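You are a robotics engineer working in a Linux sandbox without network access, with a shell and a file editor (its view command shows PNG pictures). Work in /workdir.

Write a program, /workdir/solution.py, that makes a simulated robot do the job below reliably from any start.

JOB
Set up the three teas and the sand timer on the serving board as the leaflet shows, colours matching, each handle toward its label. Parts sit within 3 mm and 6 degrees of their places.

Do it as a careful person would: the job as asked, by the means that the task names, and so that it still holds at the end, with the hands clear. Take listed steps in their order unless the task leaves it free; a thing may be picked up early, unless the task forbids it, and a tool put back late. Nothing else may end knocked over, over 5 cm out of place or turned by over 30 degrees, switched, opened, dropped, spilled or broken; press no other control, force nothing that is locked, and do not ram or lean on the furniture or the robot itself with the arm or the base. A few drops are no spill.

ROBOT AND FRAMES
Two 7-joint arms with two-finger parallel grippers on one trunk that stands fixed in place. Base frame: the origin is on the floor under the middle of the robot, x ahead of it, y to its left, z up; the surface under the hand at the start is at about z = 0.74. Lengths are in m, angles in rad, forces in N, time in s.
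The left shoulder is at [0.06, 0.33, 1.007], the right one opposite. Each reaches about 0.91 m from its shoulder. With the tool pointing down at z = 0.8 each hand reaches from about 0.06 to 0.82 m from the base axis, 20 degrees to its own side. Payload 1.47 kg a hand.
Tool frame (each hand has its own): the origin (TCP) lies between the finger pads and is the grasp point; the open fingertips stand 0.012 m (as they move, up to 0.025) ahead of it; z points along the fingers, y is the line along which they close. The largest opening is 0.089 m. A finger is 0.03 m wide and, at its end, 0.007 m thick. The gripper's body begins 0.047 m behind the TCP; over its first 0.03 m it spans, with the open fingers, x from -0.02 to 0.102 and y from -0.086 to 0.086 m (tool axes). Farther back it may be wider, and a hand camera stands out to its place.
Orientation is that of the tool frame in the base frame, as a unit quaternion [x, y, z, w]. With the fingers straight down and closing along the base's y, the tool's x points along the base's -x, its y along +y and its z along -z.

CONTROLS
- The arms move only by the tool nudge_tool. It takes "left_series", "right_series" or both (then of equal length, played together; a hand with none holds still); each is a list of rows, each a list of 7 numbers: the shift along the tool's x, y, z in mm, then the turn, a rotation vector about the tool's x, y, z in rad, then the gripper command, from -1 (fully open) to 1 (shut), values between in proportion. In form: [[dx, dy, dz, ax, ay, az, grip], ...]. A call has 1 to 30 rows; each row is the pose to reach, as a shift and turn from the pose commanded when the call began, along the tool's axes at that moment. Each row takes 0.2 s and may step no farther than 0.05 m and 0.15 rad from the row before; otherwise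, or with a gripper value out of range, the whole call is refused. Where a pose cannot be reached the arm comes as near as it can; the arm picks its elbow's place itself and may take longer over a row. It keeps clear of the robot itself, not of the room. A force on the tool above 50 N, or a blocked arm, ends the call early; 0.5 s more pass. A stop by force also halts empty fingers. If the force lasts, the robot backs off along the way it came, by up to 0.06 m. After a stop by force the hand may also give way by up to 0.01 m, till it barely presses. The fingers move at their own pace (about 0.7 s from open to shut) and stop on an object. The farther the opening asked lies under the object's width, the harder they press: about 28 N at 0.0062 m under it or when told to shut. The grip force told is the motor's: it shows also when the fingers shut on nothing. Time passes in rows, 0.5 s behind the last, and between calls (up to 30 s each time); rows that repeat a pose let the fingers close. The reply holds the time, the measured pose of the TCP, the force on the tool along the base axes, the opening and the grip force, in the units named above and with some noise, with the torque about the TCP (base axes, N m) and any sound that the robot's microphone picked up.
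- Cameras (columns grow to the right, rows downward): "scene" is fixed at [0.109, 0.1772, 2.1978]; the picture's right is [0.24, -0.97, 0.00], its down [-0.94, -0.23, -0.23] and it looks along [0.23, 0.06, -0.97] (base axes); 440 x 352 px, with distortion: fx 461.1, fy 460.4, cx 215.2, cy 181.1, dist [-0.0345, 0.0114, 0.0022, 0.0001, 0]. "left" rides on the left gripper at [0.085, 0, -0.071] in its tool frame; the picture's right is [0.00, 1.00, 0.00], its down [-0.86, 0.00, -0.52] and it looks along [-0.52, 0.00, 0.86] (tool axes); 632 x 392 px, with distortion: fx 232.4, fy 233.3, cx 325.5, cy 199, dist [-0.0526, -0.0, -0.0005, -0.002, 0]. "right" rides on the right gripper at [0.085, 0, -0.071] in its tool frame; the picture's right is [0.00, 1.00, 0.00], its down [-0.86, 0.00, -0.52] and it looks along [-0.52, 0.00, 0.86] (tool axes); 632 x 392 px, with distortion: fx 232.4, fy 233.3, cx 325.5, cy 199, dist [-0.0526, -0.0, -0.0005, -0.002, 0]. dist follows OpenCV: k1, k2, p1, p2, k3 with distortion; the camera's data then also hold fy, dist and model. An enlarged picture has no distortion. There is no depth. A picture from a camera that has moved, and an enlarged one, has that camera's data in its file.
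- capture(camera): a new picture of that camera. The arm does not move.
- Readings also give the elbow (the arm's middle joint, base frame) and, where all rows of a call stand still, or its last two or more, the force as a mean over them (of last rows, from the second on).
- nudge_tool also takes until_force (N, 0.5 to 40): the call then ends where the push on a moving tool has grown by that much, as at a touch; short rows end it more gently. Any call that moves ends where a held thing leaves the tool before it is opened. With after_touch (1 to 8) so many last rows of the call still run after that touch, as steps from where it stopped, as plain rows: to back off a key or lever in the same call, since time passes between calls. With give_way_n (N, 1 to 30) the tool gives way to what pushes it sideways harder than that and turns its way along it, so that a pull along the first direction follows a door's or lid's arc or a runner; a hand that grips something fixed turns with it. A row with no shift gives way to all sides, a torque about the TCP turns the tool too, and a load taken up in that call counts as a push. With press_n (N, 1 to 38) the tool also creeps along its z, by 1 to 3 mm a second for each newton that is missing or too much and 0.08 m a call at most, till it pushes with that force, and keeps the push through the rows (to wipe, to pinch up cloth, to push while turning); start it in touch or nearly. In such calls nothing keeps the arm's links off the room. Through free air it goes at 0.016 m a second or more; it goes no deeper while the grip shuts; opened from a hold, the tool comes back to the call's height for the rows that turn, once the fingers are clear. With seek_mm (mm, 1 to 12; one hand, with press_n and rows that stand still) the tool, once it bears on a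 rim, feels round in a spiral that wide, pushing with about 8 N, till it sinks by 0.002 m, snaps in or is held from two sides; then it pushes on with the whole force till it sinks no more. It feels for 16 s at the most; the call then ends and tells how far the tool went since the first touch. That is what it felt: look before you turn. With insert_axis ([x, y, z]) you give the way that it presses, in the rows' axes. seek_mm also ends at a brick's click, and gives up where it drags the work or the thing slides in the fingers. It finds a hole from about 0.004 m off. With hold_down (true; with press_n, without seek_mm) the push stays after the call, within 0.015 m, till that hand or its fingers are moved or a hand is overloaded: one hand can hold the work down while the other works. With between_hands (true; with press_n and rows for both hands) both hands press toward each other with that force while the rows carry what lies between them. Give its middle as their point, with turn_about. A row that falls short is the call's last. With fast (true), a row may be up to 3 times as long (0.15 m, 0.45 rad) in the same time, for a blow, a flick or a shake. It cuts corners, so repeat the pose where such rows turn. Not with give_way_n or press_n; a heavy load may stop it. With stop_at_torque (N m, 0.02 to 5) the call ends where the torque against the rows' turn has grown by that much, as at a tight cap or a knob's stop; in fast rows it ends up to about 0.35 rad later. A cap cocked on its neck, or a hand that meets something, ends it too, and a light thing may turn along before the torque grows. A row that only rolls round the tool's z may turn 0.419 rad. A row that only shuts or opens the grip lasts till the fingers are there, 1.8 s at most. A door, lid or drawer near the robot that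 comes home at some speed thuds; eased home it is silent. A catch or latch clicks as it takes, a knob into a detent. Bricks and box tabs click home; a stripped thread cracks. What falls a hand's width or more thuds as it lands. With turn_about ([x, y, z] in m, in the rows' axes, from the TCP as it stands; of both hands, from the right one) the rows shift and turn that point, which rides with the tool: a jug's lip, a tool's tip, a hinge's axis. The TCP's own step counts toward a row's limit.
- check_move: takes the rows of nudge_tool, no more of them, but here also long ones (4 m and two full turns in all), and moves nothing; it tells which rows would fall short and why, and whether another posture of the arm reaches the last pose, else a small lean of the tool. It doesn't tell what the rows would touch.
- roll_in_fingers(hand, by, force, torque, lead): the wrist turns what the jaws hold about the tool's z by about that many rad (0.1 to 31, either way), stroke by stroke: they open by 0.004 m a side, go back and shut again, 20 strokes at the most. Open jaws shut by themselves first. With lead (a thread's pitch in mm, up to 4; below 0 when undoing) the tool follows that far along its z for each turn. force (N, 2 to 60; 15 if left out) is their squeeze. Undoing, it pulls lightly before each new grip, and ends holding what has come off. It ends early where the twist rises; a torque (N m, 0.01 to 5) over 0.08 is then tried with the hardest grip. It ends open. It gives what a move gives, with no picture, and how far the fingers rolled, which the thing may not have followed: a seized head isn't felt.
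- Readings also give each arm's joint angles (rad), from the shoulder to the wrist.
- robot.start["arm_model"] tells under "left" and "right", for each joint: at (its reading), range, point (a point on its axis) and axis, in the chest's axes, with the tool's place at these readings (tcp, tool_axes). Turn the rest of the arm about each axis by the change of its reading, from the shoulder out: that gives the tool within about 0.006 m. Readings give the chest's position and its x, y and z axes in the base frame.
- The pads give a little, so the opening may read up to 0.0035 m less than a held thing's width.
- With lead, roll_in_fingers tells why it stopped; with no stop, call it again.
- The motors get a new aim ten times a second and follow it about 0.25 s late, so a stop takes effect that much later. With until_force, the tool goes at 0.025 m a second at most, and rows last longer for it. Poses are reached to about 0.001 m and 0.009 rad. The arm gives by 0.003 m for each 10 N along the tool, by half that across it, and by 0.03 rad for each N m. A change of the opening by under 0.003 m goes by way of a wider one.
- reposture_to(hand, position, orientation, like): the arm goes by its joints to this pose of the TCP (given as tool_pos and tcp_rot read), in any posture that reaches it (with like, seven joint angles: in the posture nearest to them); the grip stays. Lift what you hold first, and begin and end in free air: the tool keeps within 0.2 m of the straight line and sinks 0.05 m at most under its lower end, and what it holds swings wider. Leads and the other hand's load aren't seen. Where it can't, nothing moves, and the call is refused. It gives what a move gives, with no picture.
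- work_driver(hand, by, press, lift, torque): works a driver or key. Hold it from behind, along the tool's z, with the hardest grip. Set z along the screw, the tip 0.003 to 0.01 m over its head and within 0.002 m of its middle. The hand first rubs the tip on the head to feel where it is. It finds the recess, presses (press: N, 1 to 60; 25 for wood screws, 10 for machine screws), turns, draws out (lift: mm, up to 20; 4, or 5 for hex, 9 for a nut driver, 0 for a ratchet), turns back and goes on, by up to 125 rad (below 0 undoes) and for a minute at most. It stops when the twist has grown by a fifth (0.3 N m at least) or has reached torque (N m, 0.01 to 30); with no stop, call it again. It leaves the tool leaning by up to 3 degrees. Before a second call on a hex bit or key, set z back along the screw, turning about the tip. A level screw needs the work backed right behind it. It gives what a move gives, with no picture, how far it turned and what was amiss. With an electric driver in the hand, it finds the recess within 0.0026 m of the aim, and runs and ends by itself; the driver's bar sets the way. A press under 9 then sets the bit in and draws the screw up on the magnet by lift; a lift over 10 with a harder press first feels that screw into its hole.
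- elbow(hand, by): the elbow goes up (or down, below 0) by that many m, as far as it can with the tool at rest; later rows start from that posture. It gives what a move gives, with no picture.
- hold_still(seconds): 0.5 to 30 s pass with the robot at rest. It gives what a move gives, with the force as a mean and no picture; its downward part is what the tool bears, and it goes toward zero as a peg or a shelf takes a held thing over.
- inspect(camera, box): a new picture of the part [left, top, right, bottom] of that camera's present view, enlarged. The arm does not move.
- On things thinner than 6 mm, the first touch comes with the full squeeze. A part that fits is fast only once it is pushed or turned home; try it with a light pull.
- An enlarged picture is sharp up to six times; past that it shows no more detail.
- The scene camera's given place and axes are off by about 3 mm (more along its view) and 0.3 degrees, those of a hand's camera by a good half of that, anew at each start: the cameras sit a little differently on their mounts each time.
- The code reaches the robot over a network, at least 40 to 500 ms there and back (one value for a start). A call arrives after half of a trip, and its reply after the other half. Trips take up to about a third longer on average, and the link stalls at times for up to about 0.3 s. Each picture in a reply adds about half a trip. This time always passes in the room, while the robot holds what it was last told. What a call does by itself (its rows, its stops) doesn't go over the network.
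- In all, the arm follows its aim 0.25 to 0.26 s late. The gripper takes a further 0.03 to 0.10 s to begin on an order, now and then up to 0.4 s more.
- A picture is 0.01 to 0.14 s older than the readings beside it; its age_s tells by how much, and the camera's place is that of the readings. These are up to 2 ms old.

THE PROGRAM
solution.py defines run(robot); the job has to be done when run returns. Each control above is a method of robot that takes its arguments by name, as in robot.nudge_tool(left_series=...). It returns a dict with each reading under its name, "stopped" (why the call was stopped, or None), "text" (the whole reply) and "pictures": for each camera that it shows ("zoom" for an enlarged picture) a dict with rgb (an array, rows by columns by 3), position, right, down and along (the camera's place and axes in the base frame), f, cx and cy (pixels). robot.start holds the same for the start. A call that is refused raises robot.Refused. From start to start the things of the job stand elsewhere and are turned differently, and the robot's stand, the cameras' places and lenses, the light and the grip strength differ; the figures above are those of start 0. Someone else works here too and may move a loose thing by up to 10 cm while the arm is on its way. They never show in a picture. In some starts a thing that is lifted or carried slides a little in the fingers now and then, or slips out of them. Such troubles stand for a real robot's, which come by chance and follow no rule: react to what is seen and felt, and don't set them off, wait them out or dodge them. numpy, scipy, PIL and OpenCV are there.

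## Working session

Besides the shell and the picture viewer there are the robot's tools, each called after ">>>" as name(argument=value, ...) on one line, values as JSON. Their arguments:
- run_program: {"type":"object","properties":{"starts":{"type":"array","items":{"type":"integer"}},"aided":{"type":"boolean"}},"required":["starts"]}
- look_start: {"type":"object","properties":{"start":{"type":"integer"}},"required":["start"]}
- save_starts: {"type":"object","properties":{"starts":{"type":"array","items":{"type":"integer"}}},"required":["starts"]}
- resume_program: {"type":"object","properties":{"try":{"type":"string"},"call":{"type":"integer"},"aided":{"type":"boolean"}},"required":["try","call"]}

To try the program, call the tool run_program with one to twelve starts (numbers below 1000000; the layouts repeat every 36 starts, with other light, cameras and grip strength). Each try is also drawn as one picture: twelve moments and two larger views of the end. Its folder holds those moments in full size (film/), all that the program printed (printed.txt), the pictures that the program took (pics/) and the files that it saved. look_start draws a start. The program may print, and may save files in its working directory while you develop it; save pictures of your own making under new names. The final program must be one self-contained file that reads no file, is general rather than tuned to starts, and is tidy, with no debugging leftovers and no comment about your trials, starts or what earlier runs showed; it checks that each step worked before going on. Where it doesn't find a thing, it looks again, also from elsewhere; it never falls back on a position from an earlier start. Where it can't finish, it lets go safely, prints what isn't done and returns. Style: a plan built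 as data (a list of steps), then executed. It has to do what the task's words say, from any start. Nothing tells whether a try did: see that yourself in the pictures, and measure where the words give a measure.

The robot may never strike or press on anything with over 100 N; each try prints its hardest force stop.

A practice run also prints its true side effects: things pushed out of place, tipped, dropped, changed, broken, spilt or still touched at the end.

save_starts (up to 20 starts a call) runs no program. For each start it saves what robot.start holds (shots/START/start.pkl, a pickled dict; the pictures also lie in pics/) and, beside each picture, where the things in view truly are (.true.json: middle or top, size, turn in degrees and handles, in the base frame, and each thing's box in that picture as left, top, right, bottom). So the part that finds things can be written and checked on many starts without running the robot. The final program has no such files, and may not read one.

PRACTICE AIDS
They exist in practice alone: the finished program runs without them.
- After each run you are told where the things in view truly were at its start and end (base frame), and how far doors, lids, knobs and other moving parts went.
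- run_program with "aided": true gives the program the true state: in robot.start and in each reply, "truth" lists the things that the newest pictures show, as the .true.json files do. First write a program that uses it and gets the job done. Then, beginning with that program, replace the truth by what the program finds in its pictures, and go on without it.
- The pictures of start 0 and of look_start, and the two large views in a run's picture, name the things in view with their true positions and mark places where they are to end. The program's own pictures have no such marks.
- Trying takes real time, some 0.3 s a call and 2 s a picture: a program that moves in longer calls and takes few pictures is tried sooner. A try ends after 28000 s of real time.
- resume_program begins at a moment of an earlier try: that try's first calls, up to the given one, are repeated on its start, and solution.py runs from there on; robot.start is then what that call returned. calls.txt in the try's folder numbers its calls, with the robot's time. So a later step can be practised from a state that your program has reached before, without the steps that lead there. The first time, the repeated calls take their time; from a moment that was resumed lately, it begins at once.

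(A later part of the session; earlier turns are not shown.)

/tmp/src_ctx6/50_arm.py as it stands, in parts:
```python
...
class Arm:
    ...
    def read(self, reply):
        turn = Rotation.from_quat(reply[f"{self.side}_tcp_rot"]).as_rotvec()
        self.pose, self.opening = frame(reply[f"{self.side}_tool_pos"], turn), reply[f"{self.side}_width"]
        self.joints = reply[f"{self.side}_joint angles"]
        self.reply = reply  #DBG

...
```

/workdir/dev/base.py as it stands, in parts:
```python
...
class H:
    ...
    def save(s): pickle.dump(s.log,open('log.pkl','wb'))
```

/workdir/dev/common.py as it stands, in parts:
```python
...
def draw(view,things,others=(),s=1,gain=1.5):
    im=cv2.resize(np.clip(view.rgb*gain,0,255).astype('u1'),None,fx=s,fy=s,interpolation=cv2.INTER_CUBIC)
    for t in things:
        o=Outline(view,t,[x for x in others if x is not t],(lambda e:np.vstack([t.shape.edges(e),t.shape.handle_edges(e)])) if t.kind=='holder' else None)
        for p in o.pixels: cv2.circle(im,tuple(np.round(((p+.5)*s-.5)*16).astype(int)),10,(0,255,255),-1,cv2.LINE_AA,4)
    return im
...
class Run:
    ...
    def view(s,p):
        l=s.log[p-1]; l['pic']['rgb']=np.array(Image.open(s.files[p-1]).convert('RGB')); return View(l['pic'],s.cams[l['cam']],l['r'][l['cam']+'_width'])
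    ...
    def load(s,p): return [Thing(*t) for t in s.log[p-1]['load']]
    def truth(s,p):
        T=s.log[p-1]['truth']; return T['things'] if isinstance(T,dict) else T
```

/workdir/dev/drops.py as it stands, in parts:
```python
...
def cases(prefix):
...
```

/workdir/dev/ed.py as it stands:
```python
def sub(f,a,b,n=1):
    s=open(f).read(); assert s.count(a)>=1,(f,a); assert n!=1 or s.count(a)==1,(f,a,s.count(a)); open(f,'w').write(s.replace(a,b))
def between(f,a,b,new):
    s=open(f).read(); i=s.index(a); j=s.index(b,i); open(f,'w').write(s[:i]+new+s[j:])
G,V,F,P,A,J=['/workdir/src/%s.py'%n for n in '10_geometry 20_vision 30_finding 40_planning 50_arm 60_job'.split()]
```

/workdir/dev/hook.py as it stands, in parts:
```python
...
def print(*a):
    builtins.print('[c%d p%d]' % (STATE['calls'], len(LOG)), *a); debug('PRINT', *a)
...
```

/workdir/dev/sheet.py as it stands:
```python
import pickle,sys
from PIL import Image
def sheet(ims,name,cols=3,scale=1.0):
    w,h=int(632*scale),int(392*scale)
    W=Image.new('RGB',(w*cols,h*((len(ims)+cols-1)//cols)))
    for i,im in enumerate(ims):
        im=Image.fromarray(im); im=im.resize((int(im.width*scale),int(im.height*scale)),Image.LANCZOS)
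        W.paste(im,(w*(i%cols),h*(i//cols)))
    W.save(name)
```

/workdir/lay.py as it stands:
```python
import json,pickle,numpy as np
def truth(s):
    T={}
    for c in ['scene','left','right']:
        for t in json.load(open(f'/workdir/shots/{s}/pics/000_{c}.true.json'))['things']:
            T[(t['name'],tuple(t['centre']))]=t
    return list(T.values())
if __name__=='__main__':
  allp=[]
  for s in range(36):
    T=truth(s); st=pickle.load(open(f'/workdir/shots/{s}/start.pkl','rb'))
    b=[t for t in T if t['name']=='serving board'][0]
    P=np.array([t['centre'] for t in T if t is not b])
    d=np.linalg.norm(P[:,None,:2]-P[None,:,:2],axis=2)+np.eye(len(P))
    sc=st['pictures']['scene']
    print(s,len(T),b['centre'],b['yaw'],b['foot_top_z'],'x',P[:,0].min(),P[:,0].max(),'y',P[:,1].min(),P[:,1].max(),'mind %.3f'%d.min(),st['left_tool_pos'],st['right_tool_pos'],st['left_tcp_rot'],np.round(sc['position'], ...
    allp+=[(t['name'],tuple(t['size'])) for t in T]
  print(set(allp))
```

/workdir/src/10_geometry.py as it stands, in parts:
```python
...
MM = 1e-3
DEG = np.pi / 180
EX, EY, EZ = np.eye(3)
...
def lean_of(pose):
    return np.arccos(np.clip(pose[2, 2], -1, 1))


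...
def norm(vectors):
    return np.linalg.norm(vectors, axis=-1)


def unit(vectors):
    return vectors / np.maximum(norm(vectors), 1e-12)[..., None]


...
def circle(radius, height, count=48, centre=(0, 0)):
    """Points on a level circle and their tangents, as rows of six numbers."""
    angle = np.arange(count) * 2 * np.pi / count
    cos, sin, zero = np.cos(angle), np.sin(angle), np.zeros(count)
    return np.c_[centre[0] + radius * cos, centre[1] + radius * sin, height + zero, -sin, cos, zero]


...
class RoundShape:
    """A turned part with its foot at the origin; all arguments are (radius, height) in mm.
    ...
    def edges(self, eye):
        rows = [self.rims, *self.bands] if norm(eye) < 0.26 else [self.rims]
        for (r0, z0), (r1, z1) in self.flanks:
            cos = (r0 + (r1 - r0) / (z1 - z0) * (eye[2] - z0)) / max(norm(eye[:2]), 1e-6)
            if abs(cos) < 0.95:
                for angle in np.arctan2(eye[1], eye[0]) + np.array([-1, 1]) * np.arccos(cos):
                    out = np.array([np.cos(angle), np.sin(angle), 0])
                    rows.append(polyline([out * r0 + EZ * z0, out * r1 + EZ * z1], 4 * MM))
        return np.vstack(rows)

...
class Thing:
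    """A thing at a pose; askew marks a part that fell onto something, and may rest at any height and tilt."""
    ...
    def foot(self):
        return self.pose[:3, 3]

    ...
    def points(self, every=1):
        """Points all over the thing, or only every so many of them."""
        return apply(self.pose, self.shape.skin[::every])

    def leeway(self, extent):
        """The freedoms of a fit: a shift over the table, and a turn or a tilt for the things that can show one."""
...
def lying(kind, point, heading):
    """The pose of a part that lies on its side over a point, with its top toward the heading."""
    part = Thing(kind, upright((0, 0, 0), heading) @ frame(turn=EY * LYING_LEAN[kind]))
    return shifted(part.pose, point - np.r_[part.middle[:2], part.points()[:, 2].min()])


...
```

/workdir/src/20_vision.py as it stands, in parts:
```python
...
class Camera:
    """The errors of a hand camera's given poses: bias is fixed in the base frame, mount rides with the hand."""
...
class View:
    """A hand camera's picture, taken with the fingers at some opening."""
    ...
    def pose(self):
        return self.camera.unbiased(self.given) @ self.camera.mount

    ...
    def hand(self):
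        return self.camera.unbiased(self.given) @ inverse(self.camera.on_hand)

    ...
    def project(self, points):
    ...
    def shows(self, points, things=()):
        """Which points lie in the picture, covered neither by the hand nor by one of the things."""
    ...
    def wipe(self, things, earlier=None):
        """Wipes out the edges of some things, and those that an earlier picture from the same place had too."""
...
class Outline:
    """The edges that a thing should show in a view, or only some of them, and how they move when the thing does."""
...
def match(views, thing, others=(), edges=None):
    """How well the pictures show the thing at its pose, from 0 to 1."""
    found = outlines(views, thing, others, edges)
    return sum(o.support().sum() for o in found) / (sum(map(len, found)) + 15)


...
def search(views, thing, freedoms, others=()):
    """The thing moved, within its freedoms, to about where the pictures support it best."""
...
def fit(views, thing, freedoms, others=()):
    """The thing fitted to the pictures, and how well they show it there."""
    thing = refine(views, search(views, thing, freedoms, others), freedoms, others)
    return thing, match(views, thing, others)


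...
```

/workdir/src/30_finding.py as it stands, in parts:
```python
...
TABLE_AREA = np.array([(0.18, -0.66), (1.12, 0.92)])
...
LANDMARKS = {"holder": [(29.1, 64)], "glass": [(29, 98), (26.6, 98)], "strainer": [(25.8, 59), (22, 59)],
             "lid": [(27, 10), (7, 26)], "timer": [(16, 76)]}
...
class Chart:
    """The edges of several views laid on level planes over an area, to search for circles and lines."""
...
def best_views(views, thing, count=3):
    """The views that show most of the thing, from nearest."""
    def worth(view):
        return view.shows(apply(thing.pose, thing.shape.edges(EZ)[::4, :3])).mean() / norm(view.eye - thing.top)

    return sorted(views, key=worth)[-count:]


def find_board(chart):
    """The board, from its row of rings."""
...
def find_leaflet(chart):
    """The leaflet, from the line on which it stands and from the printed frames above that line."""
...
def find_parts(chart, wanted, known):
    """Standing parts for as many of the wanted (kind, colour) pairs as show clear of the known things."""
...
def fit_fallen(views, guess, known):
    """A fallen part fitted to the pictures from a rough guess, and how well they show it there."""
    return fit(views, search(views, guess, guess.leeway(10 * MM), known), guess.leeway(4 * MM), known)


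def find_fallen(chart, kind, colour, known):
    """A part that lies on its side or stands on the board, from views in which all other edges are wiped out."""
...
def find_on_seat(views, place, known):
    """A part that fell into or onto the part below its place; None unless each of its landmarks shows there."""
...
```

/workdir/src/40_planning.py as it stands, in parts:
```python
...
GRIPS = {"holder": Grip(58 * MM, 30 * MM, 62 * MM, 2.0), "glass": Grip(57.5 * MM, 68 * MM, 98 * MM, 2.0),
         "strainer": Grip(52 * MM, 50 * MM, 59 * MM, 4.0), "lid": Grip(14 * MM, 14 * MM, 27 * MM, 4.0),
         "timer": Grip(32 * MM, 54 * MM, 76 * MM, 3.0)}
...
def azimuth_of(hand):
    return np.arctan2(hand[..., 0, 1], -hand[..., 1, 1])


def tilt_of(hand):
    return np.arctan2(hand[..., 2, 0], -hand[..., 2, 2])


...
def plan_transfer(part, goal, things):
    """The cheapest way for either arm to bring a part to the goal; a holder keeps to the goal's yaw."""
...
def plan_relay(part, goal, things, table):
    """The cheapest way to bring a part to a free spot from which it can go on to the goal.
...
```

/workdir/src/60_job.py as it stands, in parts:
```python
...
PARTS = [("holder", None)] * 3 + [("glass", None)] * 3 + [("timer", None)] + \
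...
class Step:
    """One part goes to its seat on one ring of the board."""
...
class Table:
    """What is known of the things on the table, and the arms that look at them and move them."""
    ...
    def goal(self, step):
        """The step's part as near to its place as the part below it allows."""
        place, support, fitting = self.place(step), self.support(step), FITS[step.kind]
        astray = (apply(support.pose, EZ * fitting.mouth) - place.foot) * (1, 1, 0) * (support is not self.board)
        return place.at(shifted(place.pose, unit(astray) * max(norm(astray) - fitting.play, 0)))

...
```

View /workdir/v/a.png

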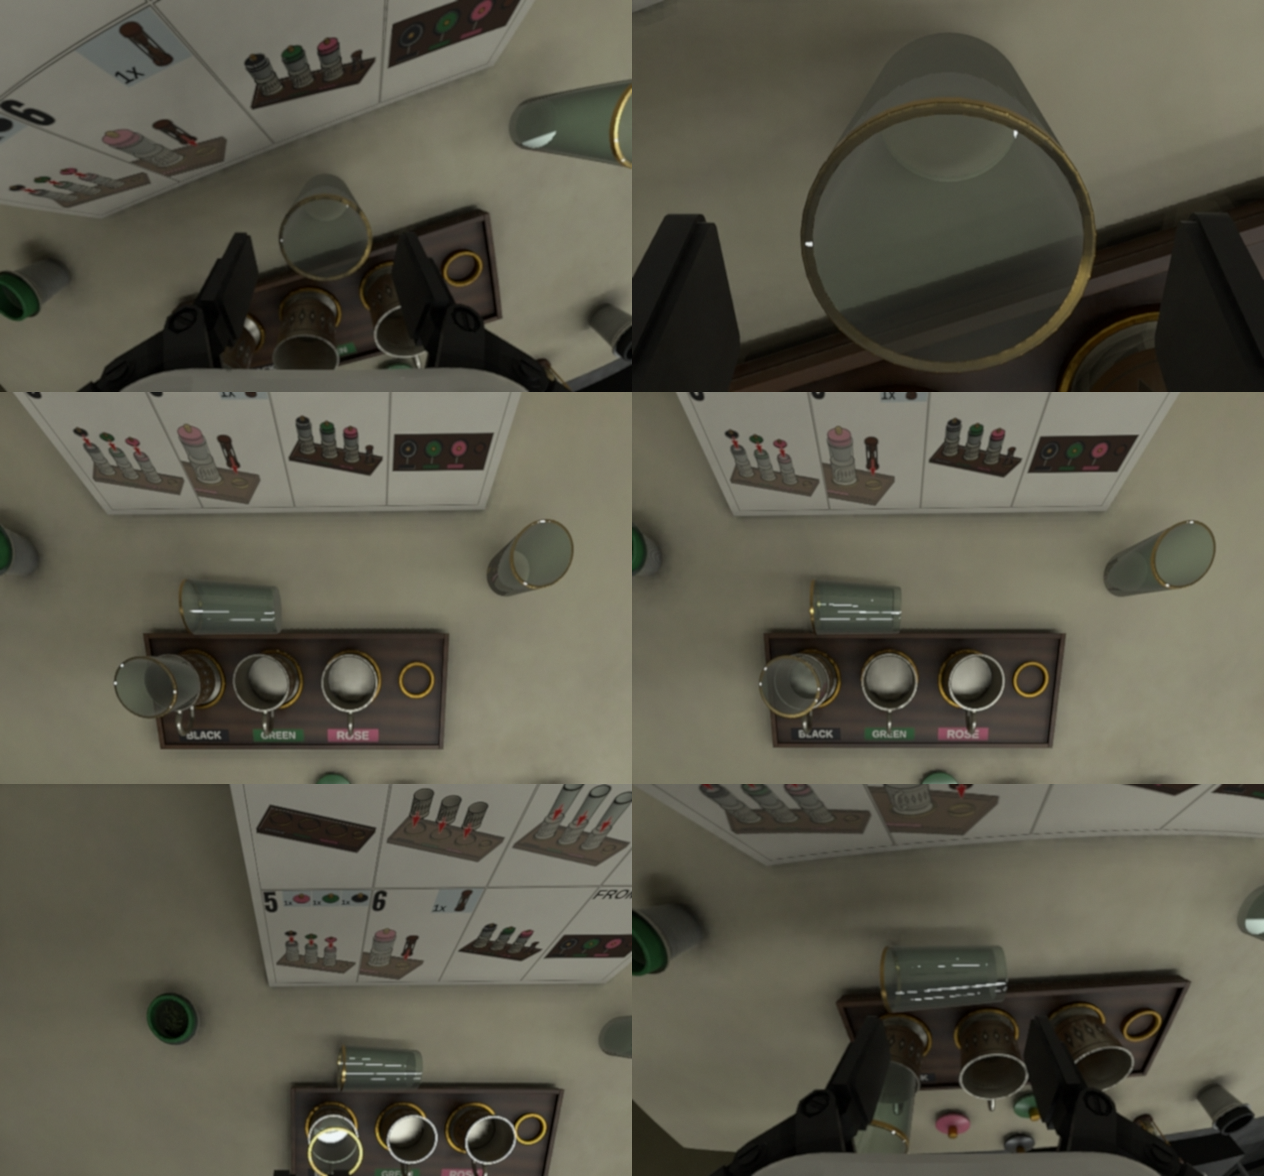

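```bash
cd /workdir/dev; cat > t38.py <<'E'
from common import *
def debug(*a,level=1): print(*a)
def note_truth(*a): pass
d='/workdir/runs/026_start109/pics/'
cams={'l':Camera(),'r':Camera()}
def V_(n,c,opening=.089):
    p=json.load(open(d+n+'.json')); p['rgb']=np.array(Image.open(d+n+'.png').convert('RGB')); return View(p,cams[c],opening)
first=[V_('%03d_zoom'%n,'l' if i<4 else 'r') for i,n in enumerate((12,18,22,25,35,40,44,48))]
later=[V_('%03d_zoom'%n,'l' if i<4 else 'r',.02 if i<4 else .07) for i,n in enumerate((281,287,290,293,300,307,310,313))]
chart=Chart(first,TABLE_AREA); fur=[find_board(chart),find_leaflet(chart)]; things=fur+find_parts(chart,PARTS,fur)
for t in things: print(t,t.foot)
for v in first: v.wipe([t for t in things if t.kind in GRIPS])
class T: pass
tb=Table.__new__(Table); tb.board=fur[0]; tb.seated={}
gl=[t for t in things if t.kind=='glass']
now=[t for t in things if t.kind not in('holder','glass')]+[tb.place(Step('holder',i)) for i in range(3)]+[tb.place(Step('glass',0))]
print([ (t.foot) for t in gl])
now+= [g for g in gl if g.foot[1]<-.05 and g.foot[0]>.7]
print('on seat',(p:=find_on_seat(later,tb.place(Step('glass',1)),now)) and (p.foot,p.askew))
place=tb.place(Step('glass',1)); vs=best_views(later,place); part,sc=fit_fallen(vs,replace(place,askew=True),now); print(part.foot-place.foot,lean_of(part.pose)/DEG,sc,[match(vs,part,now,lambda _:circle(r*MM,z*MM)) for r,z in LANDMARKS['glass']])
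for v,e in zip(later,first): v.wipe([t for t in now if t.kind in GRIPS],e)
p=find_fallen(Chart(later,TABLE_AREA),'glass',None,now); print(p and (p.middle,lean_of(p.pose)/DEG,p.askew))
pickle.dump((now,p),open('/tmp/t38.pkl','wb'))
if p:
    tr=plan_transfer(p,place,now+[p]); print(tr.cost,tr.side)
    outline=cv2.convexHull(np.vstack([t.points(50) for t in things])[:,:2].astype('f4'))
    tr=plan_relay(p,place,now+[p],outline); print(tr.cost,tr.side,tilt_of(tr.grasp)/DEG,tr.goal.foot,tr.goal.lies)
for n in ('325_left','387_left'):
    v=V_(n,'l'); print(v.hand[:3,3],tilt_of(v.hand)/DEG,azimuth_of(v.hand)/DEG, place.foot)
E
time python t38.py
```

```text
board [0.612  0.1506 0.74  ]
leaflet [0.8077 0.1455 0.74  ]
pink lid [0.4425 0.2309 0.74  ]
green strainer [0.7656 0.4659 0.74  ]
glass [0.6122 0.4646 0.74  ]
green lid [0.479  0.1132 0.74  ]
black strainer [ 0.459  -0.1819  0.74  ]
glass [ 0.7481 -0.0974  0.74  ]
black lid [0.3722 0.123  0.74  ]
pink strainer [0.4573 0.0126 0.74  ]
timer [ 0.4033 -0.0857  0.74  ]
glass [0.7463 0.1205 0.74  ]
holder [0.4215 0.3994 0.74  ]
holder [0.5439 0.5831 0.74  ]
holder [ 0.7432 -0.2453  0.74  ]
[array([0.6122, 0.4646, 0.74  ]), array([ 0.7481, -0.0974,  0.74  ]), array([0.7463, 0.1205, 0.74  ])]
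on seat None
[ 0.0062  0.0009 -0.015 ] 6.440187268084387 0.1963662090979567 [np.float64(0.04766116673276533), np.float64(0.03608566185067644)]Traceback (most recent call last):
  File "/workdir/dev/t38.py", line 22, in <module>
    p=find_fallen(Chart(later,TABLE_AREA),'glass',None,now); print(p and (p.middle,lean_of(p.pose)/DEG,p.askew))
  File "<string>", line 824, in find_fallen
NameError: name 'debug' is not defined

real	0m54.358s
user	0m56.280s
sys	0m1.269s
```

```bash
cd /workdir/dev; sed -i 's/^def note_truth.*/import common; common.debug=debug/' t38.py; time python t38.py | tail -32
```

```text
glass [ 0.7481 -0.0974  0.74  ]
black lid [0.3722 0.123  0.74  ]
pink strainer [0.4573 0.0126 0.74  ]
timer [ 0.4033 -0.0857  0.74  ]
glass [0.7463 0.1205 0.74  ]
holder [0.4215 0.3994 0.74  ]
holder [0.5439 0.5831 0.74  ]
holder [ 0.7432 -0.2453  0.74  ]
[array([0.6122, 0.4646, 0.74  ]), array([ 0.7481, -0.0974,  0.74  ]), array([0.7463, 0.1205, 0.74  ])]
on seat None
[ 0.0062  0.0009 -0.015 ] 6.440187268084387 0.1963662090979567 [np.float64(0.04766116673276533), np.float64(0.03608566185067644)]
      cand [0.7032 0.2172 0.7669] lean 88 score 0.29 False
      cand [0.7832 0.2122 0.7724] lean 92 score 0.43 True
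      cand [0.7935 0.2206 0.7598] lean 89 score 0.43 True
      cand [0.7051 0.2063 0.7969] lean 6 score 0.24 True
      cand [0.7832 0.2146 0.7834] lean 92 score 0.42 True
      cand [0.7095 0.219  0.7677] lean 98 score 0.27 True
      cand [0.6823 0.2043 0.7761] lean 93 score 0.43 True
      cand [0.6824 0.2038 0.7786] lean 92 score 0.43 True
      cand [0.684  0.2182 0.776 ] lean 90 score 0.47 True
      cand [0.7835 0.2163 0.7789] lean 92 score 0.42 True
      cand [0.6521 0.2063 0.7793] lean 93 score 0.47 True
      cand [0.6831 0.2181 0.7769] lean 92 score 0.44 True
      cand [0.6544 0.208  0.7709] lean 87 score 0.41 True
      cand [0.6836 0.2083 0.7674] lean 89 score 0.47 True
      cand [0.6837 0.2193 0.7803] lean 91 score 0.43 True
      cand [0.6824 0.2052 0.7758] lean 93 score 0.43 True
(array([0.6836, 0.2083, 0.7674]), np.float64(89.12119333490534), np.True_)
inf left
11.836460166550019 left 89.99999999999999 [0.4502 0.4204 0.7649] True
[0.7169 0.2067 0.8759] 2.1546291692652644 -3.701003150077019 [0.6283 0.1804 0.768 ]
[0.7178 0.207  0.8747] 2.1303728582841215 -3.8041734378766288 [0.6283 0.1804 0.768 ]
real	1m21.507s
user	1m28.196s
sys	0m2.598s
```

```bash
cd /workdir/dev; cat > t39.py <<'E'
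from common import *
import common
def debug(*a,level=1): print(*a)
common.debug=debug
d='/workdir/runs/026_start109/pics/'
cams={'l':Camera(),'r':Camera()}
def V_(n,c,opening=.089):
    p=json.load(open(d+n+'.json')); p['rgb']=np.array(Image.open(d+n+'.png').convert('RGB')); return View(p,cams[c],opening)
first=[V_('%03d_zoom'%n,'l' if i<4 else 'r') for i,n in enumerate((12,18,22,25,35,40,44,48))]
later=[V_('%03d_zoom'%n,'l' if i<4 else 'r',.02 if i<4 else .07) for i,n in enumerate((281,287,290,293,300,307,310,313))]
now,p=pickle.load(open('/tmp/t38.pkl','rb'))
g=Thing('glass',lying('glass',np.array([.708,.217,.74]),90*DEG))
vs=best_views(later,g)+[V_('270_zoom','l',0),V_('325_left','l',.073)]
ims=[]
def crop(v,t):
    s=4; im=draw(v,[t],now,s=s); c=(v.project(t.middle)*s).astype(int); im=np.pad(im,((400,400),(400,400),(0,0)))[c[1]+400-200:c[1]+400+200,c[0]+400-300:c[0]+400+300]; return im
for v in vs:
    f,sc=fit([v],g,g.leeway(4*MM),now); print(f.middle,sc,np.degrees(np.arctan2(f.pose[1,2],f.pose[0,2])),len(Outline(v,f,now)))
    ims.append(crop(v,f))
ims.append(crop(vs[2],p))
Image.fromarray(np.vstack([np.hstack(ims[i:i+2]) for i in (0,2,4)])).save('../v/a.png')
E
python t39.py
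```

```text
[0.7062 0.2167 0.7669] 0.5698525492560134 88.27242297252587 131
[0.7078 0.2147 0.7669] 0.6043916818995357 87.99041609680359 113
[0.7037 0.2132 0.7669] 0.4219547718511461 86.86908899755126 164
[0.7045 0.214  0.7669] 0.612055584502276 88.09282811783892 115
[0.7045 0.2148 0.7669] 0.6109981951277611 88.4217234077727 115
```

View /workdir/v/a.png

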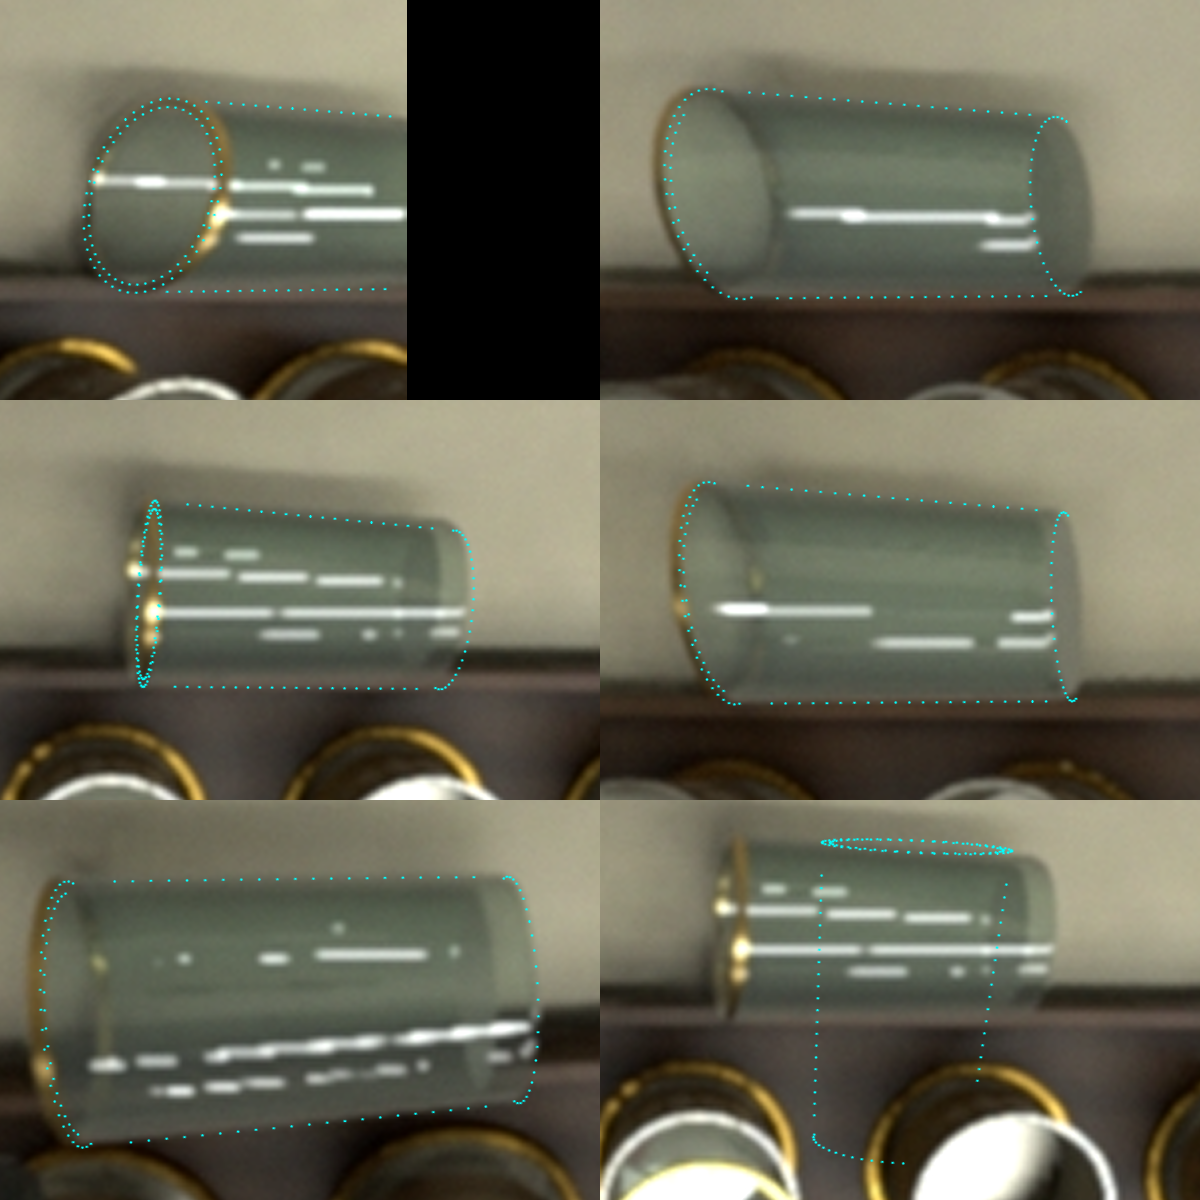

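```bash
cd /workdir/dev; cat t28.py; echo ------; cat drops.py; echo ------; cat t35.py; echo -----; grep -l "seek fallen" ../runs/*/debug.txt | tr '\n' ' '
```

```text
from common import *
import common
from drops import cases
from multiprocessing import Pool
CAND=[]
common.debug=lambda *a,**k: CAND.append((a[1],float(a[2].split()[-1])))
def work(c):
    d,p,kind,col,ring,mode,t,b,rest=c
    q=next((int(l.split(' p')[1].split()[0]) for l in rest[:80] if 'seek fallen' in l),None)
    if not q or q>p+10: return None
    R=Run(d.split('/')[-1]); first=[R.view(i) for i in range(1,9)]; views=[R.view(i) for i in range(q-7,q+1)]; known=R.things(q); CAND.clear(); t0=time.time()
    for v in first: v.wipe([x for x in true_things(int(d.split('start')[1])) if x.kind in GRIPS])
    z={'glass':.028,'strainer':.081,'lid':.133}.get(kind); part=None
    if z: part=find_on_seat(views,Thing(kind,known[0].pose@frame((*RINGS[ring],z)),col),known)
    if not part:
        for v,e in zip(views,first): v.wipe([x for x in known if x.kind in GRIPS],e)
        part=find_fallen(Chart(views,TABLE_AREA),kind,col,known)
    cen=lambda f: apply(f.pose,[0,-.0153*(kind=='holder'),f.shape.height/2])
    true=max([s for m,s in CAND if norm(m-t['centre'])<.022],default=0); false=max([s for m,s in CAND if norm(m-t['centre'])>=.022],default=0)
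    pickle.dump((part and (part.kind,part.pose,part.colour,part.askew),[(x.kind,x.pose,x.colour) for x in known],ring),open('/tmp/fall_%s_%d.pkl'%(d.split('/')[-1],p),'wb'))
    return '%s p%d %s %s z%d tilt %d: %s true %.2f false %.2f %.0fs'%(d[-2:],p,kind,mode,t['centre'][2]*1e3-740,t['tilt'],part and '%s lean %.0f %s'%(((cen(part)-t['centre'])/MM).round(1),lean_of(part.pose)/DEG,part.askew),true,false,time.time()-t0)
if __name__=='__main__':
    C=[c for c in cases(sys.argv[1]) if len(sys.argv)<3 or c[2] in sys.argv[2:]]
    print('\n'.join(sorted(filter(None,Pool(2).map(work,C,1)),key=lambda s:s.split()[2])))
------
import sys,glob,pickle,re,numpy as np
from judge import rot,RINGS
NAMES = {'holder': 'glass holder', 'glass': 'tea glass', 'timer': 'sand timer'}
def cases(prefix):
  for d in sorted(glob.glob(f'/workdir/runs/{prefix}*')):
    L=pickle.load(open(d+'/log.pkl','rb'))['log']; lines=open(d+'/debug.txt').read().split('\n'); mode='nat'
    for i,l in enumerate(lines):
        if 'INJECT' in l: mode=l.split('INJECT ')[1].split()[0]
        m=re.search(r' p(\d+) .*PRINT (?:(\w+) )?(holder|glass|strainer|lid|timer) on ring (\d): .*slipped',l)
        if m:
            p,col,kind,ring=int(m[1]),m[2],m[3],int(m[4])-1; name=NAMES.get(kind) or f'{col} strainer'+(' lid' if kind=='lid' else '')
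            known=[T[:2,3] for k,T,c in L[p]['things'] if k==kind and c==col]; t=None
            for q in range(p,min(p+10,len(L))):
                T=L[q]['truth']; T=T['things'] if isinstance(T,dict) else T
                b=[x for x in T if x['name']=='serving board'] or b
                c=[x for x in T if x['name']==name and all(np.linalg.norm(x['centre'][:2]-k)>.02 for k in known)]
                if c: t=c[0]; break
            yield d,p,kind,col,ring,mode,t,b[0],lines[i+1:]; mode='nat'
if __name__=='__main__':
  for d,p,kind,col,ring,mode,t,b,rest in cases(sys.argv[1]):
    nxt=next((re.sub(r'\s+',' ',l.split('] ',1)[1]) for l in rest if 'truth fallen' in l or 'PRINT' in l or ' cost ' in l),'')
    loc=(np.array(t['centre'][:2])-b['centre'][:2])@rot(b['yaw'])*1e3 if t else None
    print(d.split('start')[1],'p%d'%p,kind,ring,mode,t and 'loc %4.0f %4.0f (seat %4.0f %4.0f) z %3.0f tilt %3d'%(*loc,*(loc-RINGS[ring]*1e3),t['centre'][2]*1e3-740,t['tilt']),'|',nxt[-60:])
------
from common import *
ims=[]
for run in ('024_start66','024_start67','024_start70','024_start71','024_start42','024_start53'):
    R=Run(run); L=[t for t in R.things(20) if t.kind=='leaflet'][0]
    x,u=np.meshgrid(np.linspace(-.21,.21,620),np.linspace(1.15,0,330)); P=apply(L.pose,np.dstack(on_leaflet(x,u)))
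    P[...,2]=L.foot[2]+.003+u*(LEAFLET_HEIGHT-.003)
    best=max((R.view(p) for p in range(1,9)),key=lambda v:v.shows(P[::20,::20].reshape(-1,3)).mean()**4*np.ptp(v.project(P[:,300])[:,1]))
    ims.append(np.clip(sample(best.rgb,best.project(P),cv2.INTER_CUBIC)*1.3,0,255).astype('u1'))
Image.fromarray(np.vstack([np.hstack(ims[i:i+2]) for i in (0,2,4)])).save('../v/a.png')
-----
../runs/021_start62/debug.txt ../runs/021_start63/debug.txt ../runs/021_start64/debug.txt ../runs/021_start65/debug.txt ../runs/021_start72/debug.txt ../runs/021_start73/debug.txt ../runs/021_start78/debug.txt ../runs/021_start89/debug.txt ../runs/024_start42/debug.txt ../runs/025_start40/debug.txt ../runs/025_start41/debug.txt ../runs/025_start44/debug.txt ../runs/025_start45/debug.txt ../runs/025_start46/debug.txt ../runs/025_start48/debug.txt 
```

```bash
cd /workdir/dev; export OMP_NUM_THREADS=1; python - <<'E'
s=open('t28.py').read()
s=s.replace("C=[c for c in cases(sys.argv[1]) if len(sys.argv)<3 or c[2] in sys.argv[2:]]","C=[c for pre in sys.argv[1].split(',') for c in cases(pre) if c[6] and (len(sys.argv)<3 or c[2] in sys.argv[2:])]")
s=s.replace("(d[-2:],p,kind","(d.split('/')[-1].replace('start',''),p,kind")
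open('t28.py','w').write(s)
E
time python t28.py 021,024,025,027 | tee /tmp/t28_base.txt
```

```text
021_63 p59 glass tip z27 tilt 88: [ 0.2  0.4 -0.1] lean 88 False true 0.64 false 0.35 15s
021_63 p71 glass nat z27 tilt 88: [ 0.4  0.5 -0.1] lean 88 False true 0.72 false 0.39 16s
021_64 p53 glass aside z123 tilt 0: None true 0.00 false 0.18 18s
021_73 p53 glass seat z77 tilt 0: [ 0.4 -0.2  0. ] lean 0 False true 0.00 false 0.00 1s
021_78 p59 glass aside z26 tilt 88: [0.5 0.1 1.2] lean 88 True true 0.53 false 0.43 17s
021_89 p67 glass seat z77 tilt 0: [ 0.3  0.  -0. ] lean 0 False true 0.00 false 0.00 1s
024_42 p43 glass nat z27 tilt 88: [ 1.2  3.7 -0.1] lean 88 False true 0.64 false 0.40 14s
025_45 p57 glass tip z27 tilt 88: [-0.6 -0.1 -0.1] lean 88 False true 0.68 false 0.23 20s
025_45 p74 glass nat z27 tilt 88: [-0.2  0.6 -0.1] lean 88 False true 0.67 false 0.27 23s
025_45 p91 glass nat z27 tilt 88: [-0.2  0.1 -0.1] lean 88 False true 0.61 false 0.41 21s
025_46 p45 glass tip z27 tilt 88: [ 0.1  0.1 -0.1] lean 88 False true 0.66 false 0.34 24s
021_62 p26 holder aside z50 tilt 0: [ 0.3  0.4 -0.2] lean 1 True true 0.39 false 0.12 7s
021_63 p38 holder aside z53 tilt 16: [0.8 0.1 0.1] lean 17 True true 0.49 false 0.08 6s
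021_64 p33 holder aside z50 tilt 0: [-0.2  0.9 -0.9] lean 0 True true 0.42 false 0.08 5s
021_65 p49 holder aside z51 tilt 3: [-0.3  0.9  0.8] lean 6 True true 0.48 false 0.00 4s
021_72 p19 holder aside z50 tilt 0: [0.3 0.3 1.5] lean 1 True true 0.47 false 0.10 4s
021_73 p19 holder aside z50 tilt 2: [ 0.8 -0.1 -1.3] lean 3 True true 0.57 false 0.06 5s
021_78 p33 holder aside z50 tilt 3: [ 1.3  0.4 -1.1] lean 3 True true 0.44 false 0.09 4s
021_89 p44 holder aside z50 tilt 0: [ 1.  -0.6  0.6] lean 2 True true 0.45 false 0.05 5s
021_62 p250 lid seat z146 tilt 0: [0.3 0.3 0.5] lean 0 False true 0.00 false 0.00 1s
021_63 p184 lid aside z27 tilt 150: None true 0.00 false 0.00 4s
021_65 p187 lid seat z146 tilt 0: [ 0.6 -0.5  0.5] lean 0 False true 0.00 false 0.00 1s
021_72 p165 lid seat z146 tilt 0: [-0.2  0.7  0.5] lean 0 False true 0.00 false 0.00 1s
021_73 p230 lid seat z151 tilt 15: [-0.   0.   0.2] lean 15 True true 0.00 false 0.00 1s
021_78 p164 lid seat z151 tilt 11: [0.5 0.3 0.1] lean 9 True true 0.00 false 0.00 1s
025_40 p96 lid seat z151 tilt 11: [-0.1 -0.  -0.2] lean 9 True true 0.00 false 0.00 1s
025_44 p121 lid aside z26 tilt 141: [ 1.8  0.4 -1.5] lean 1 True true 0.49 false 0.00 5s
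025_45 p139 lid aside z26 tilt 141: None true 0.21 false 0.24 6s
025_46 p133 lid seat z146 tilt 0: [0.1 0.5 0.5] lean 0 False true 0.00 false 0.00 2s
021_62 p167 strainer aside z100 tilt 69: None true 0.00 false 0.25 16s
021_63 p101 strainer seat z110 tilt 0: [-0.4 -0.1  0.5] lean 0 False true 0.00 false 0.00 1s
021_64 p108 strainer seat z110 tilt 0: [-0.2 -0.2  0.5] lean 0 False true 0.00 false 0.00 1s
021_65 p104 strainer seat z110 tilt 0: [-0.3 -0.1  0.5] lean 0 False true 0.00 false 0.00 1s
021_72 p88 strainer seat z110 tilt 0: [ 0.3 -0.3  0.5] lean 0 False true 0.00 false 0.00 1s
021_73 p211 strainer aside z25 tilt 79: [ 0.9  0.4 -0. ] lean 79 True true 0.59 false 0.36 15s
021_78 p78 strainer seat z110 tilt 0: [-0.2  0.2  0.5] lean 0 False true 0.00 false 0.00 1s
021_89 p138 strainer aside z26 tilt 78: [ 0.2  0.5 -0.1] lean 78 False true 0.71 false 0.32 15s
025_40 p62 strainer nat z26 tilt 78: [ 0.2  0.1 -0.1] lean 78 False true 0.56 false 0.23 14s
025_41 p75 strainer seat z110 tilt 0: [ 0.  -0.3  0.5] lean 0 False true 0.00 false 0.00 1s
025_44 p84 strainer seat z110 tilt 0: [0.3 0.2 0.5] lean 0 False true 0.00 false 0.00 1s
025_45 p104 strainer seat z110 tilt 0: [-0.7 -0.1  0.5] lean 0 False true 0.00 false 0.00 1s
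025_46 p98 strainer aside z38 tilt 78: [-0.6  0.1 -0.3] lean 78 True true 0.55 false 0.33 26s
025_48 p72 strainer seat z110 tilt 0: [-0.7  0.2  0.5] lean 0 False true 0.00 false 0.00 1s
021_62 p327 timer seat z29 tilt 93: [ 0.8  0.5 -0.5] lean 94 True true 0.46 false 0.19 22s
021_63 p261 timer aside z28 tilt 90: [-1.2 -0.1 -2.3] lean 92 True true 0.42 false 0.00 21s
021_64 p191 timer tip z16 tilt 90: [0.5 0.3 0. ] lean 90 False true 0.60 false 0.21 17s
021_65 p264 timer aside z28 tilt 90: [ 2.7 -1.3 -5.9] lean 97 True true 0.45 false 0.00 20s
021_72 p254 timer aside z57 tilt 0: [-0.8 -0.4 -0.2] lean 1 True true 0.42 false 0.22 19s
021_78 p241 timer seat z16 tilt 90: [-0.2 -0.5 -1.5] lean 90 True true 0.49 false 0.34 20s
025_40 p121 timer aside z16 tilt 90: [-0.   0.3  0. ] lean 90 False true 0.58 false 0.26 17s
025_40 p134 timer nat z16 tilt 90: [0.5 0.7 0. ] lean 90 False true 0.63 false 0.20 16s
025_41 p129 timer tip z16 tilt 90: [-0.6  0.4  0. ] lean 90 False true 0.57 false 0.19 17s
025_44 p186 timer aside z30 tilt 86: [ 0.8 -0.3  0.5] lean 87 True true 0.37 false 0.20 29s
025_45 p264 timer tip z16 tilt 90: [0.4 0.1 0. ] lean 90 False true 0.59 false 0.21 23s
025_48 p141 timer tip z16 tilt 90: [-0.3  0.1  0. ] lean 90 False true 0.59 false 0.00 25s
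real	5m28.412s
user	10m13.855s
sys	0m5.717s
```

```bash
cd /workdir/dev; export OMP_NUM_THREADS=1; python - <<'E'
from ed import *
sub(G,"""        rows = [self.rims, *self.bands] if norm(eye) < 0.26 else [self.rims]
""","""        edge_on = abs(unit(eye - EZ * self.height / 2)[2]) < 0.4
        rows = [self.rims[::3 if edge_on else 1], *(self.bands if norm(eye) < 0.26 else [])]
""")
E
(python t38.py | tail -22) & python t28.py 021,024,025,027 glass strainer timer > /tmp/t28_b.txt; wait; python - <<'E'
import re
A={tuple(l.split()[:2]):l for l in open('/tmp/t28_base.txt')}
for l in open('/tmp/t28_b.txt'):
    if ' 0.00 false 0.00' in l: continue
    print(l.strip(),'   | was',re.search(r'true.*false \S+',A[tuple(l.split()[:2])])[0])
E
```

```text
[ 0.0062  0.0009 -0.015 ] 6.440187268084387 0.1963662090979567 [np.float64(0.04766116673276533), np.float64(0.03608566185067644)]
      cand [0.7033 0.2191 0.7669] lean 88 score 0.30 False
      cand [0.7033 0.2188 0.7668] lean 85 score 0.44 True
      cand [0.7068 0.2109 0.7861] lean 98 score 0.38 True
      cand [0.7035 0.2173 0.7669] lean 88 score 0.42 False
      cand [0.705  0.2147 0.7785] lean 98 score 0.36 True
      cand [0.7068 0.2106 0.7862] lean 100 score 0.38 True
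      cand [0.7593 0.2082 0.7669] lean 88 score 0.20 False
      cand [0.7032 0.2195 0.7666] lean 84 score 0.44 True
      cand [0.7151 0.2188 0.7671] lean 96 score 0.30 True
      cand [0.7032 0.2201 0.7661] lean 83 score 0.44 True
      cand [0.7036 0.2173 0.7669] lean 88 score 0.42 False
      cand [0.7593 0.2084 0.7669] lean 88 score 0.20 False
      cand [0.7033 0.2184 0.7674] lean 86 score 0.44 True
      cand [0.7056 0.2141 0.7806] lean 99 score 0.37 True
      cand [0.7054 0.2171 0.7771] lean 85 score 0.36 True
      cand [0.7703 0.2096 0.7669] lean 88 score 0.17 False
(array([0.7033, 0.2188, 0.7668]), np.float64(85.02611770981689), np.True_)
inf left
inf left 180.0 [0.6283 0.1804 0.768 ] False
[0.7169 0.2067 0.8759] 2.1546291692652644 -3.701003150077019 [0.6283 0.1804 0.768 ]
[0.7178 0.207  0.8747] 2.1303728582841215 -3.8041734378766288 [0.6283 0.1804 0.768 ]
021_63 p59 glass tip z27 tilt 88: [ 0.2  0.4 -0.1] lean 88 False true 0.72 false 0.23 20s    | was true 0.64 false 0.35
021_63 p71 glass nat z27 tilt 88: [ 0.5  0.6 -0.1] lean 88 False true 0.79 false 0.28 22s    | was true 0.72 false 0.39
021_64 p53 glass aside z123 tilt 0: None true 0.00 false 0.10 23s    | was true 0.00 false 0.18
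021_78 p59 glass aside z26 tilt 88: [ 0.5 -0.1  1.6] lean 87 True true 0.56 false 0.00 27s    | was true 0.53 false 0.43
024_42 p43 glass nat z27 tilt 88: [ 1.2  3.8 -0.1] lean 88 False true 0.68 false 0.25 19s    | was true 0.64 false 0.40
025_45 p57 glass tip z27 tilt 88: [-0.6 -0.2 -0.1] lean 88 False true 0.76 false 0.22 20s    | was true 0.68 false 0.23
025_45 p74 glass nat z27 tilt 88: [-0.2  0.6 -0.1] lean 88 False true 0.74 false 0.22 21s    | was true 0.67 false 0.27
025_45 p91 glass nat z27 tilt 88: [-0.3  0.   1. ] lean 87 True true 0.70 false 0.29 19s    | was true 0.61 false 0.41
025_46 p45 glass tip z27 tilt 88: [ 0.2  0.  -0.1] lean 88 False true 0.72 false 0.23 18s    | was true 0.66 false 0.34
021_62 p167 strainer aside z100 tilt 69: None true 0.00 false 0.19 19s    | was true 0.00 false 0.25
021_73 p211 strainer aside z25 tilt 79: [0.9 0.5 0.2] lean 78 True true 0.59 false 0.00 21s    | was true 0.59 false 0.36
021_89 p138 strainer aside z26 tilt 78: [ 0.3  0.5 -0.1] lean 78 False true 0.71 false 0.00 20s    | was true 0.71 false 0.32
025_40 p62 strainer nat z26 tilt 78: [ 0.2  0.1 -0.1] lean 78 False true 0.55 false 0.00 18s    | was true 0.56 false 0.23
025_46 p98 strainer aside z38 tilt 78: [-0.7  0.2 -0.1] lean 78 True true 0.55 false 0.24 19s    | was true 0.55 false 0.33
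021_62 p327 timer seat z29 tilt 93: [-0.3  0.8  1. ] lean 90 True true 0.58 false 0.00 34s    | was true 0.46 false 0.19
021_63 p261 timer aside z28 tilt 90: [ 1.7 -2.6 -5.8] lean 85 True true 0.53 false 0.00 27s    | was true 0.42 false 0.00
021_64 p191 timer tip z16 tilt 90: [0.5 0.2 0. ] lean 90 False true 0.66 false 0.27 21s    | was true 0.60 false 0.21
021_65 p264 timer aside z28 tilt 90: [-0.4  1.2 -6.4] lean 82 True true 0.49 false 0.00 29s    | was true 0.45 false 0.00
021_72 p254 timer aside z57 tilt 0: [-0.8 -0.4 -0.2] lean 1 True true 0.42 false 0.33 31s    | was true 0.42 false 0.22
021_78 p241 timer seat z16 tilt 90: [-0.3 -0.6 -1.3] lean 90 True true 0.50 false 0.44 28s    | was true 0.49 false 0.34
025_40 p121 timer aside z16 tilt 90: [-0.2  0.1  0. ] lean 90 False true 0.66 false 0.29 21s    | was true 0.58 false 0.26
025_40 p134 timer nat z16 tilt 90: [0.4 0.8 0. ] lean 90 False true 0.68 false 0.26 18s    | was true 0.63 false 0.20
025_41 p129 timer tip z16 tilt 90: [-0.6  0.3  0. ] lean 90 False true 0.62 false 0.13 22s    | was true 0.57 false 0.19
025_44 p186 timer aside z30 tilt 86: [0.9 1.2 0.5] lean 84 True true 0.40 false 0.27 32s    | was true 0.37 false 0.20
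025_45 p264 timer tip z16 tilt 90: [0.4 0.1 0. ] lean 90 False true 0.67 false 0.00 20s    | was true 0.59 false 0.21
025_48 p141 timer tip z16 tilt 90: [-0.4  0.2  0. ] lean 90 False true 0.64 false 0.29 20s    | was true 0.59 false 0.00
```

```bash
cd /workdir
rm -rf /tmp/src_ctx7; cp -r src /tmp/src_ctx7; cd dev; grep -n "timer" ../runs/027_start103/debug.txt | tail -30 | cut -c1-170; cat > t40.py <<'E'
from common import *
def crop(v,c,half=.06,n=300):
    px=v.project(np.array(c)); r=half*v.focus[0]/norm(c-v.eye); M=np.array([[n/2/r,0,n/2-px[0]*n/2/r],[0,n/2/r,n/2-px[1]*n/2/r]])
    return np.clip(cv2.warpAffine(v.rgb,M,(n,n),flags=cv2.INTER_CUBIC)*1.4,0,255).astype('u1')
def find(R,p,name): return next((t for t in R.truth(p) if t['name']==name),None)
if __name__=='__main__':
    ims=[]
    for run,name,ps in (('025_start44',None,range(122,140)),('025_start45',None,range(140,152)),('027_start103','sand timer',range(96,110))):
        R=Run(run); row=[]
        for p in ps:
            if p>len(R.log): break
            t=find(R,p,name) if name else next((t for t in R.truth(p) if 'lid' in t['name'] and t['tilt']>100),None)
            if t and R.view(p).shows(np.array([t['centre']]))[0]: row.append(crop(R.view(p),np.array(t['centre']),.06 if name else .04,250)); print(run,p,t['tilt'],t['centre'])
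        row=(row+[row[0]*0]*10)[:10 if name else 5]
        ims+=row
    Image.fromarray(np.vstack([np.hstack(ims[i:i+5]) for i in range(0,20,5)])).save('../v/a.png')
E
python t40.py
```

```text
64: [c205 p36 t346]       timer moved [ 0.18 -0.37] score 0.76 share 1.00
125: [c298 p55 t516]       timer moved [-0.964  0.334] score 0.69 share 0.89
244:[c493 p96 t851] timer on ring 4 right cost 0.1 tilt 0 [ 0.551 -0.378  0.74 ]
245: [c497 p97 t857]       timer moved [0.914 0.173] score 0.77 share 1.00
246: [c499 p98 t860]       timer moved [-0.38 -0.37] score 0.77 share 1.00
252:[c505 p99 t873] PRINT timer on ring 4: the timer slipped out of the fingers
253:[c507 p99 t876]    missing [('timer', None)]
254:[c515 p101 t886] timer on ring 4 right cost 0.1 tilt 0 [ 0.627 -0.255  0.74 ]
255: [c522 p102 t898]       timer moved [ 0.19 -0.41] score 0.78 share 1.00
256: [c524 p103 t900]       timer moved [-0.57 -0.22] score 0.81 share 1.00
268: [c545 p107 t935]       timer moved [-0.06 -0.02] score 0.62 share 1.00
271:[c564 p109 t962]      final timer [-0.1  -1.32  0.  ] 0.67
025_start44 122 141 [0.626, 0.014, 0.766]
025_start44 123 141 [0.626, 0.014, 0.766]
025_start44 124 141 [0.626, 0.014, 0.766]
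025_start44 125 141 [0.626, 0.014, 0.766]
025_start44 128 141 [0.626, 0.014, 0.766]
025_start44 129 141 [0.626, 0.014, 0.766]
025_start44 130 141 [0.626, 0.014, 0.766]
025_start44 131 141 [0.626, 0.014, 0.766]
025_start44 132 141 [0.626, 0.014, 0.766]
025_start44 133 141 [0.626, 0.014, 0.766]
025_start44 134 141 [0.626, 0.014, 0.766]
025_start44 135 141 [0.626, 0.014, 0.766]
025_start44 136 141 [0.626, 0.014, 0.766]
025_start44 137 141 [0.626, 0.014, 0.766]
025_start45 140 141 [0.565, 0.194, 0.766]
025_start45 141 141 [0.565, 0.194, 0.766]
025_start45 142 141 [0.565, 0.194, 0.766]
025_start45 143 141 [0.565, 0.194, 0.766]
025_start45 144 141 [0.565, 0.194, 0.766]
025_start45 148 141 [0.565, 0.194, 0.766]
025_start45 149 141 [0.565, 0.194, 0.766]
025_start45 150 141 [0.565, 0.194, 0.766]
027_start103 97 0 [0.551, -0.378, 0.778]
027_start103 98 0 [0.551, -0.378, 0.778]
027_start103 99 0 [0.552, -0.378, 0.893]
027_start103 100 180 [0.627, -0.255, 0.778]
027_start103 101 180 [0.627, -0.255, 0.778]
027_start103 102 180 [0.627, -0.255, 0.778]
027_start103 103 180 [0.627, -0.255, 0.778]
027_start103 104 180 [0.627, -0.255, 0.893]
027_start103 105 180 [0.589, -0.135, 0.892]
027_start103 106 180 [0.656, -0.12, 0.816]
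027_start103 107 180 [0.655, -0.118, 0.79]
027_start103 108 180 [0.655, -0.118, 0.79]
027_start103 109 180 [0.655, -0.118, 0.79]
```

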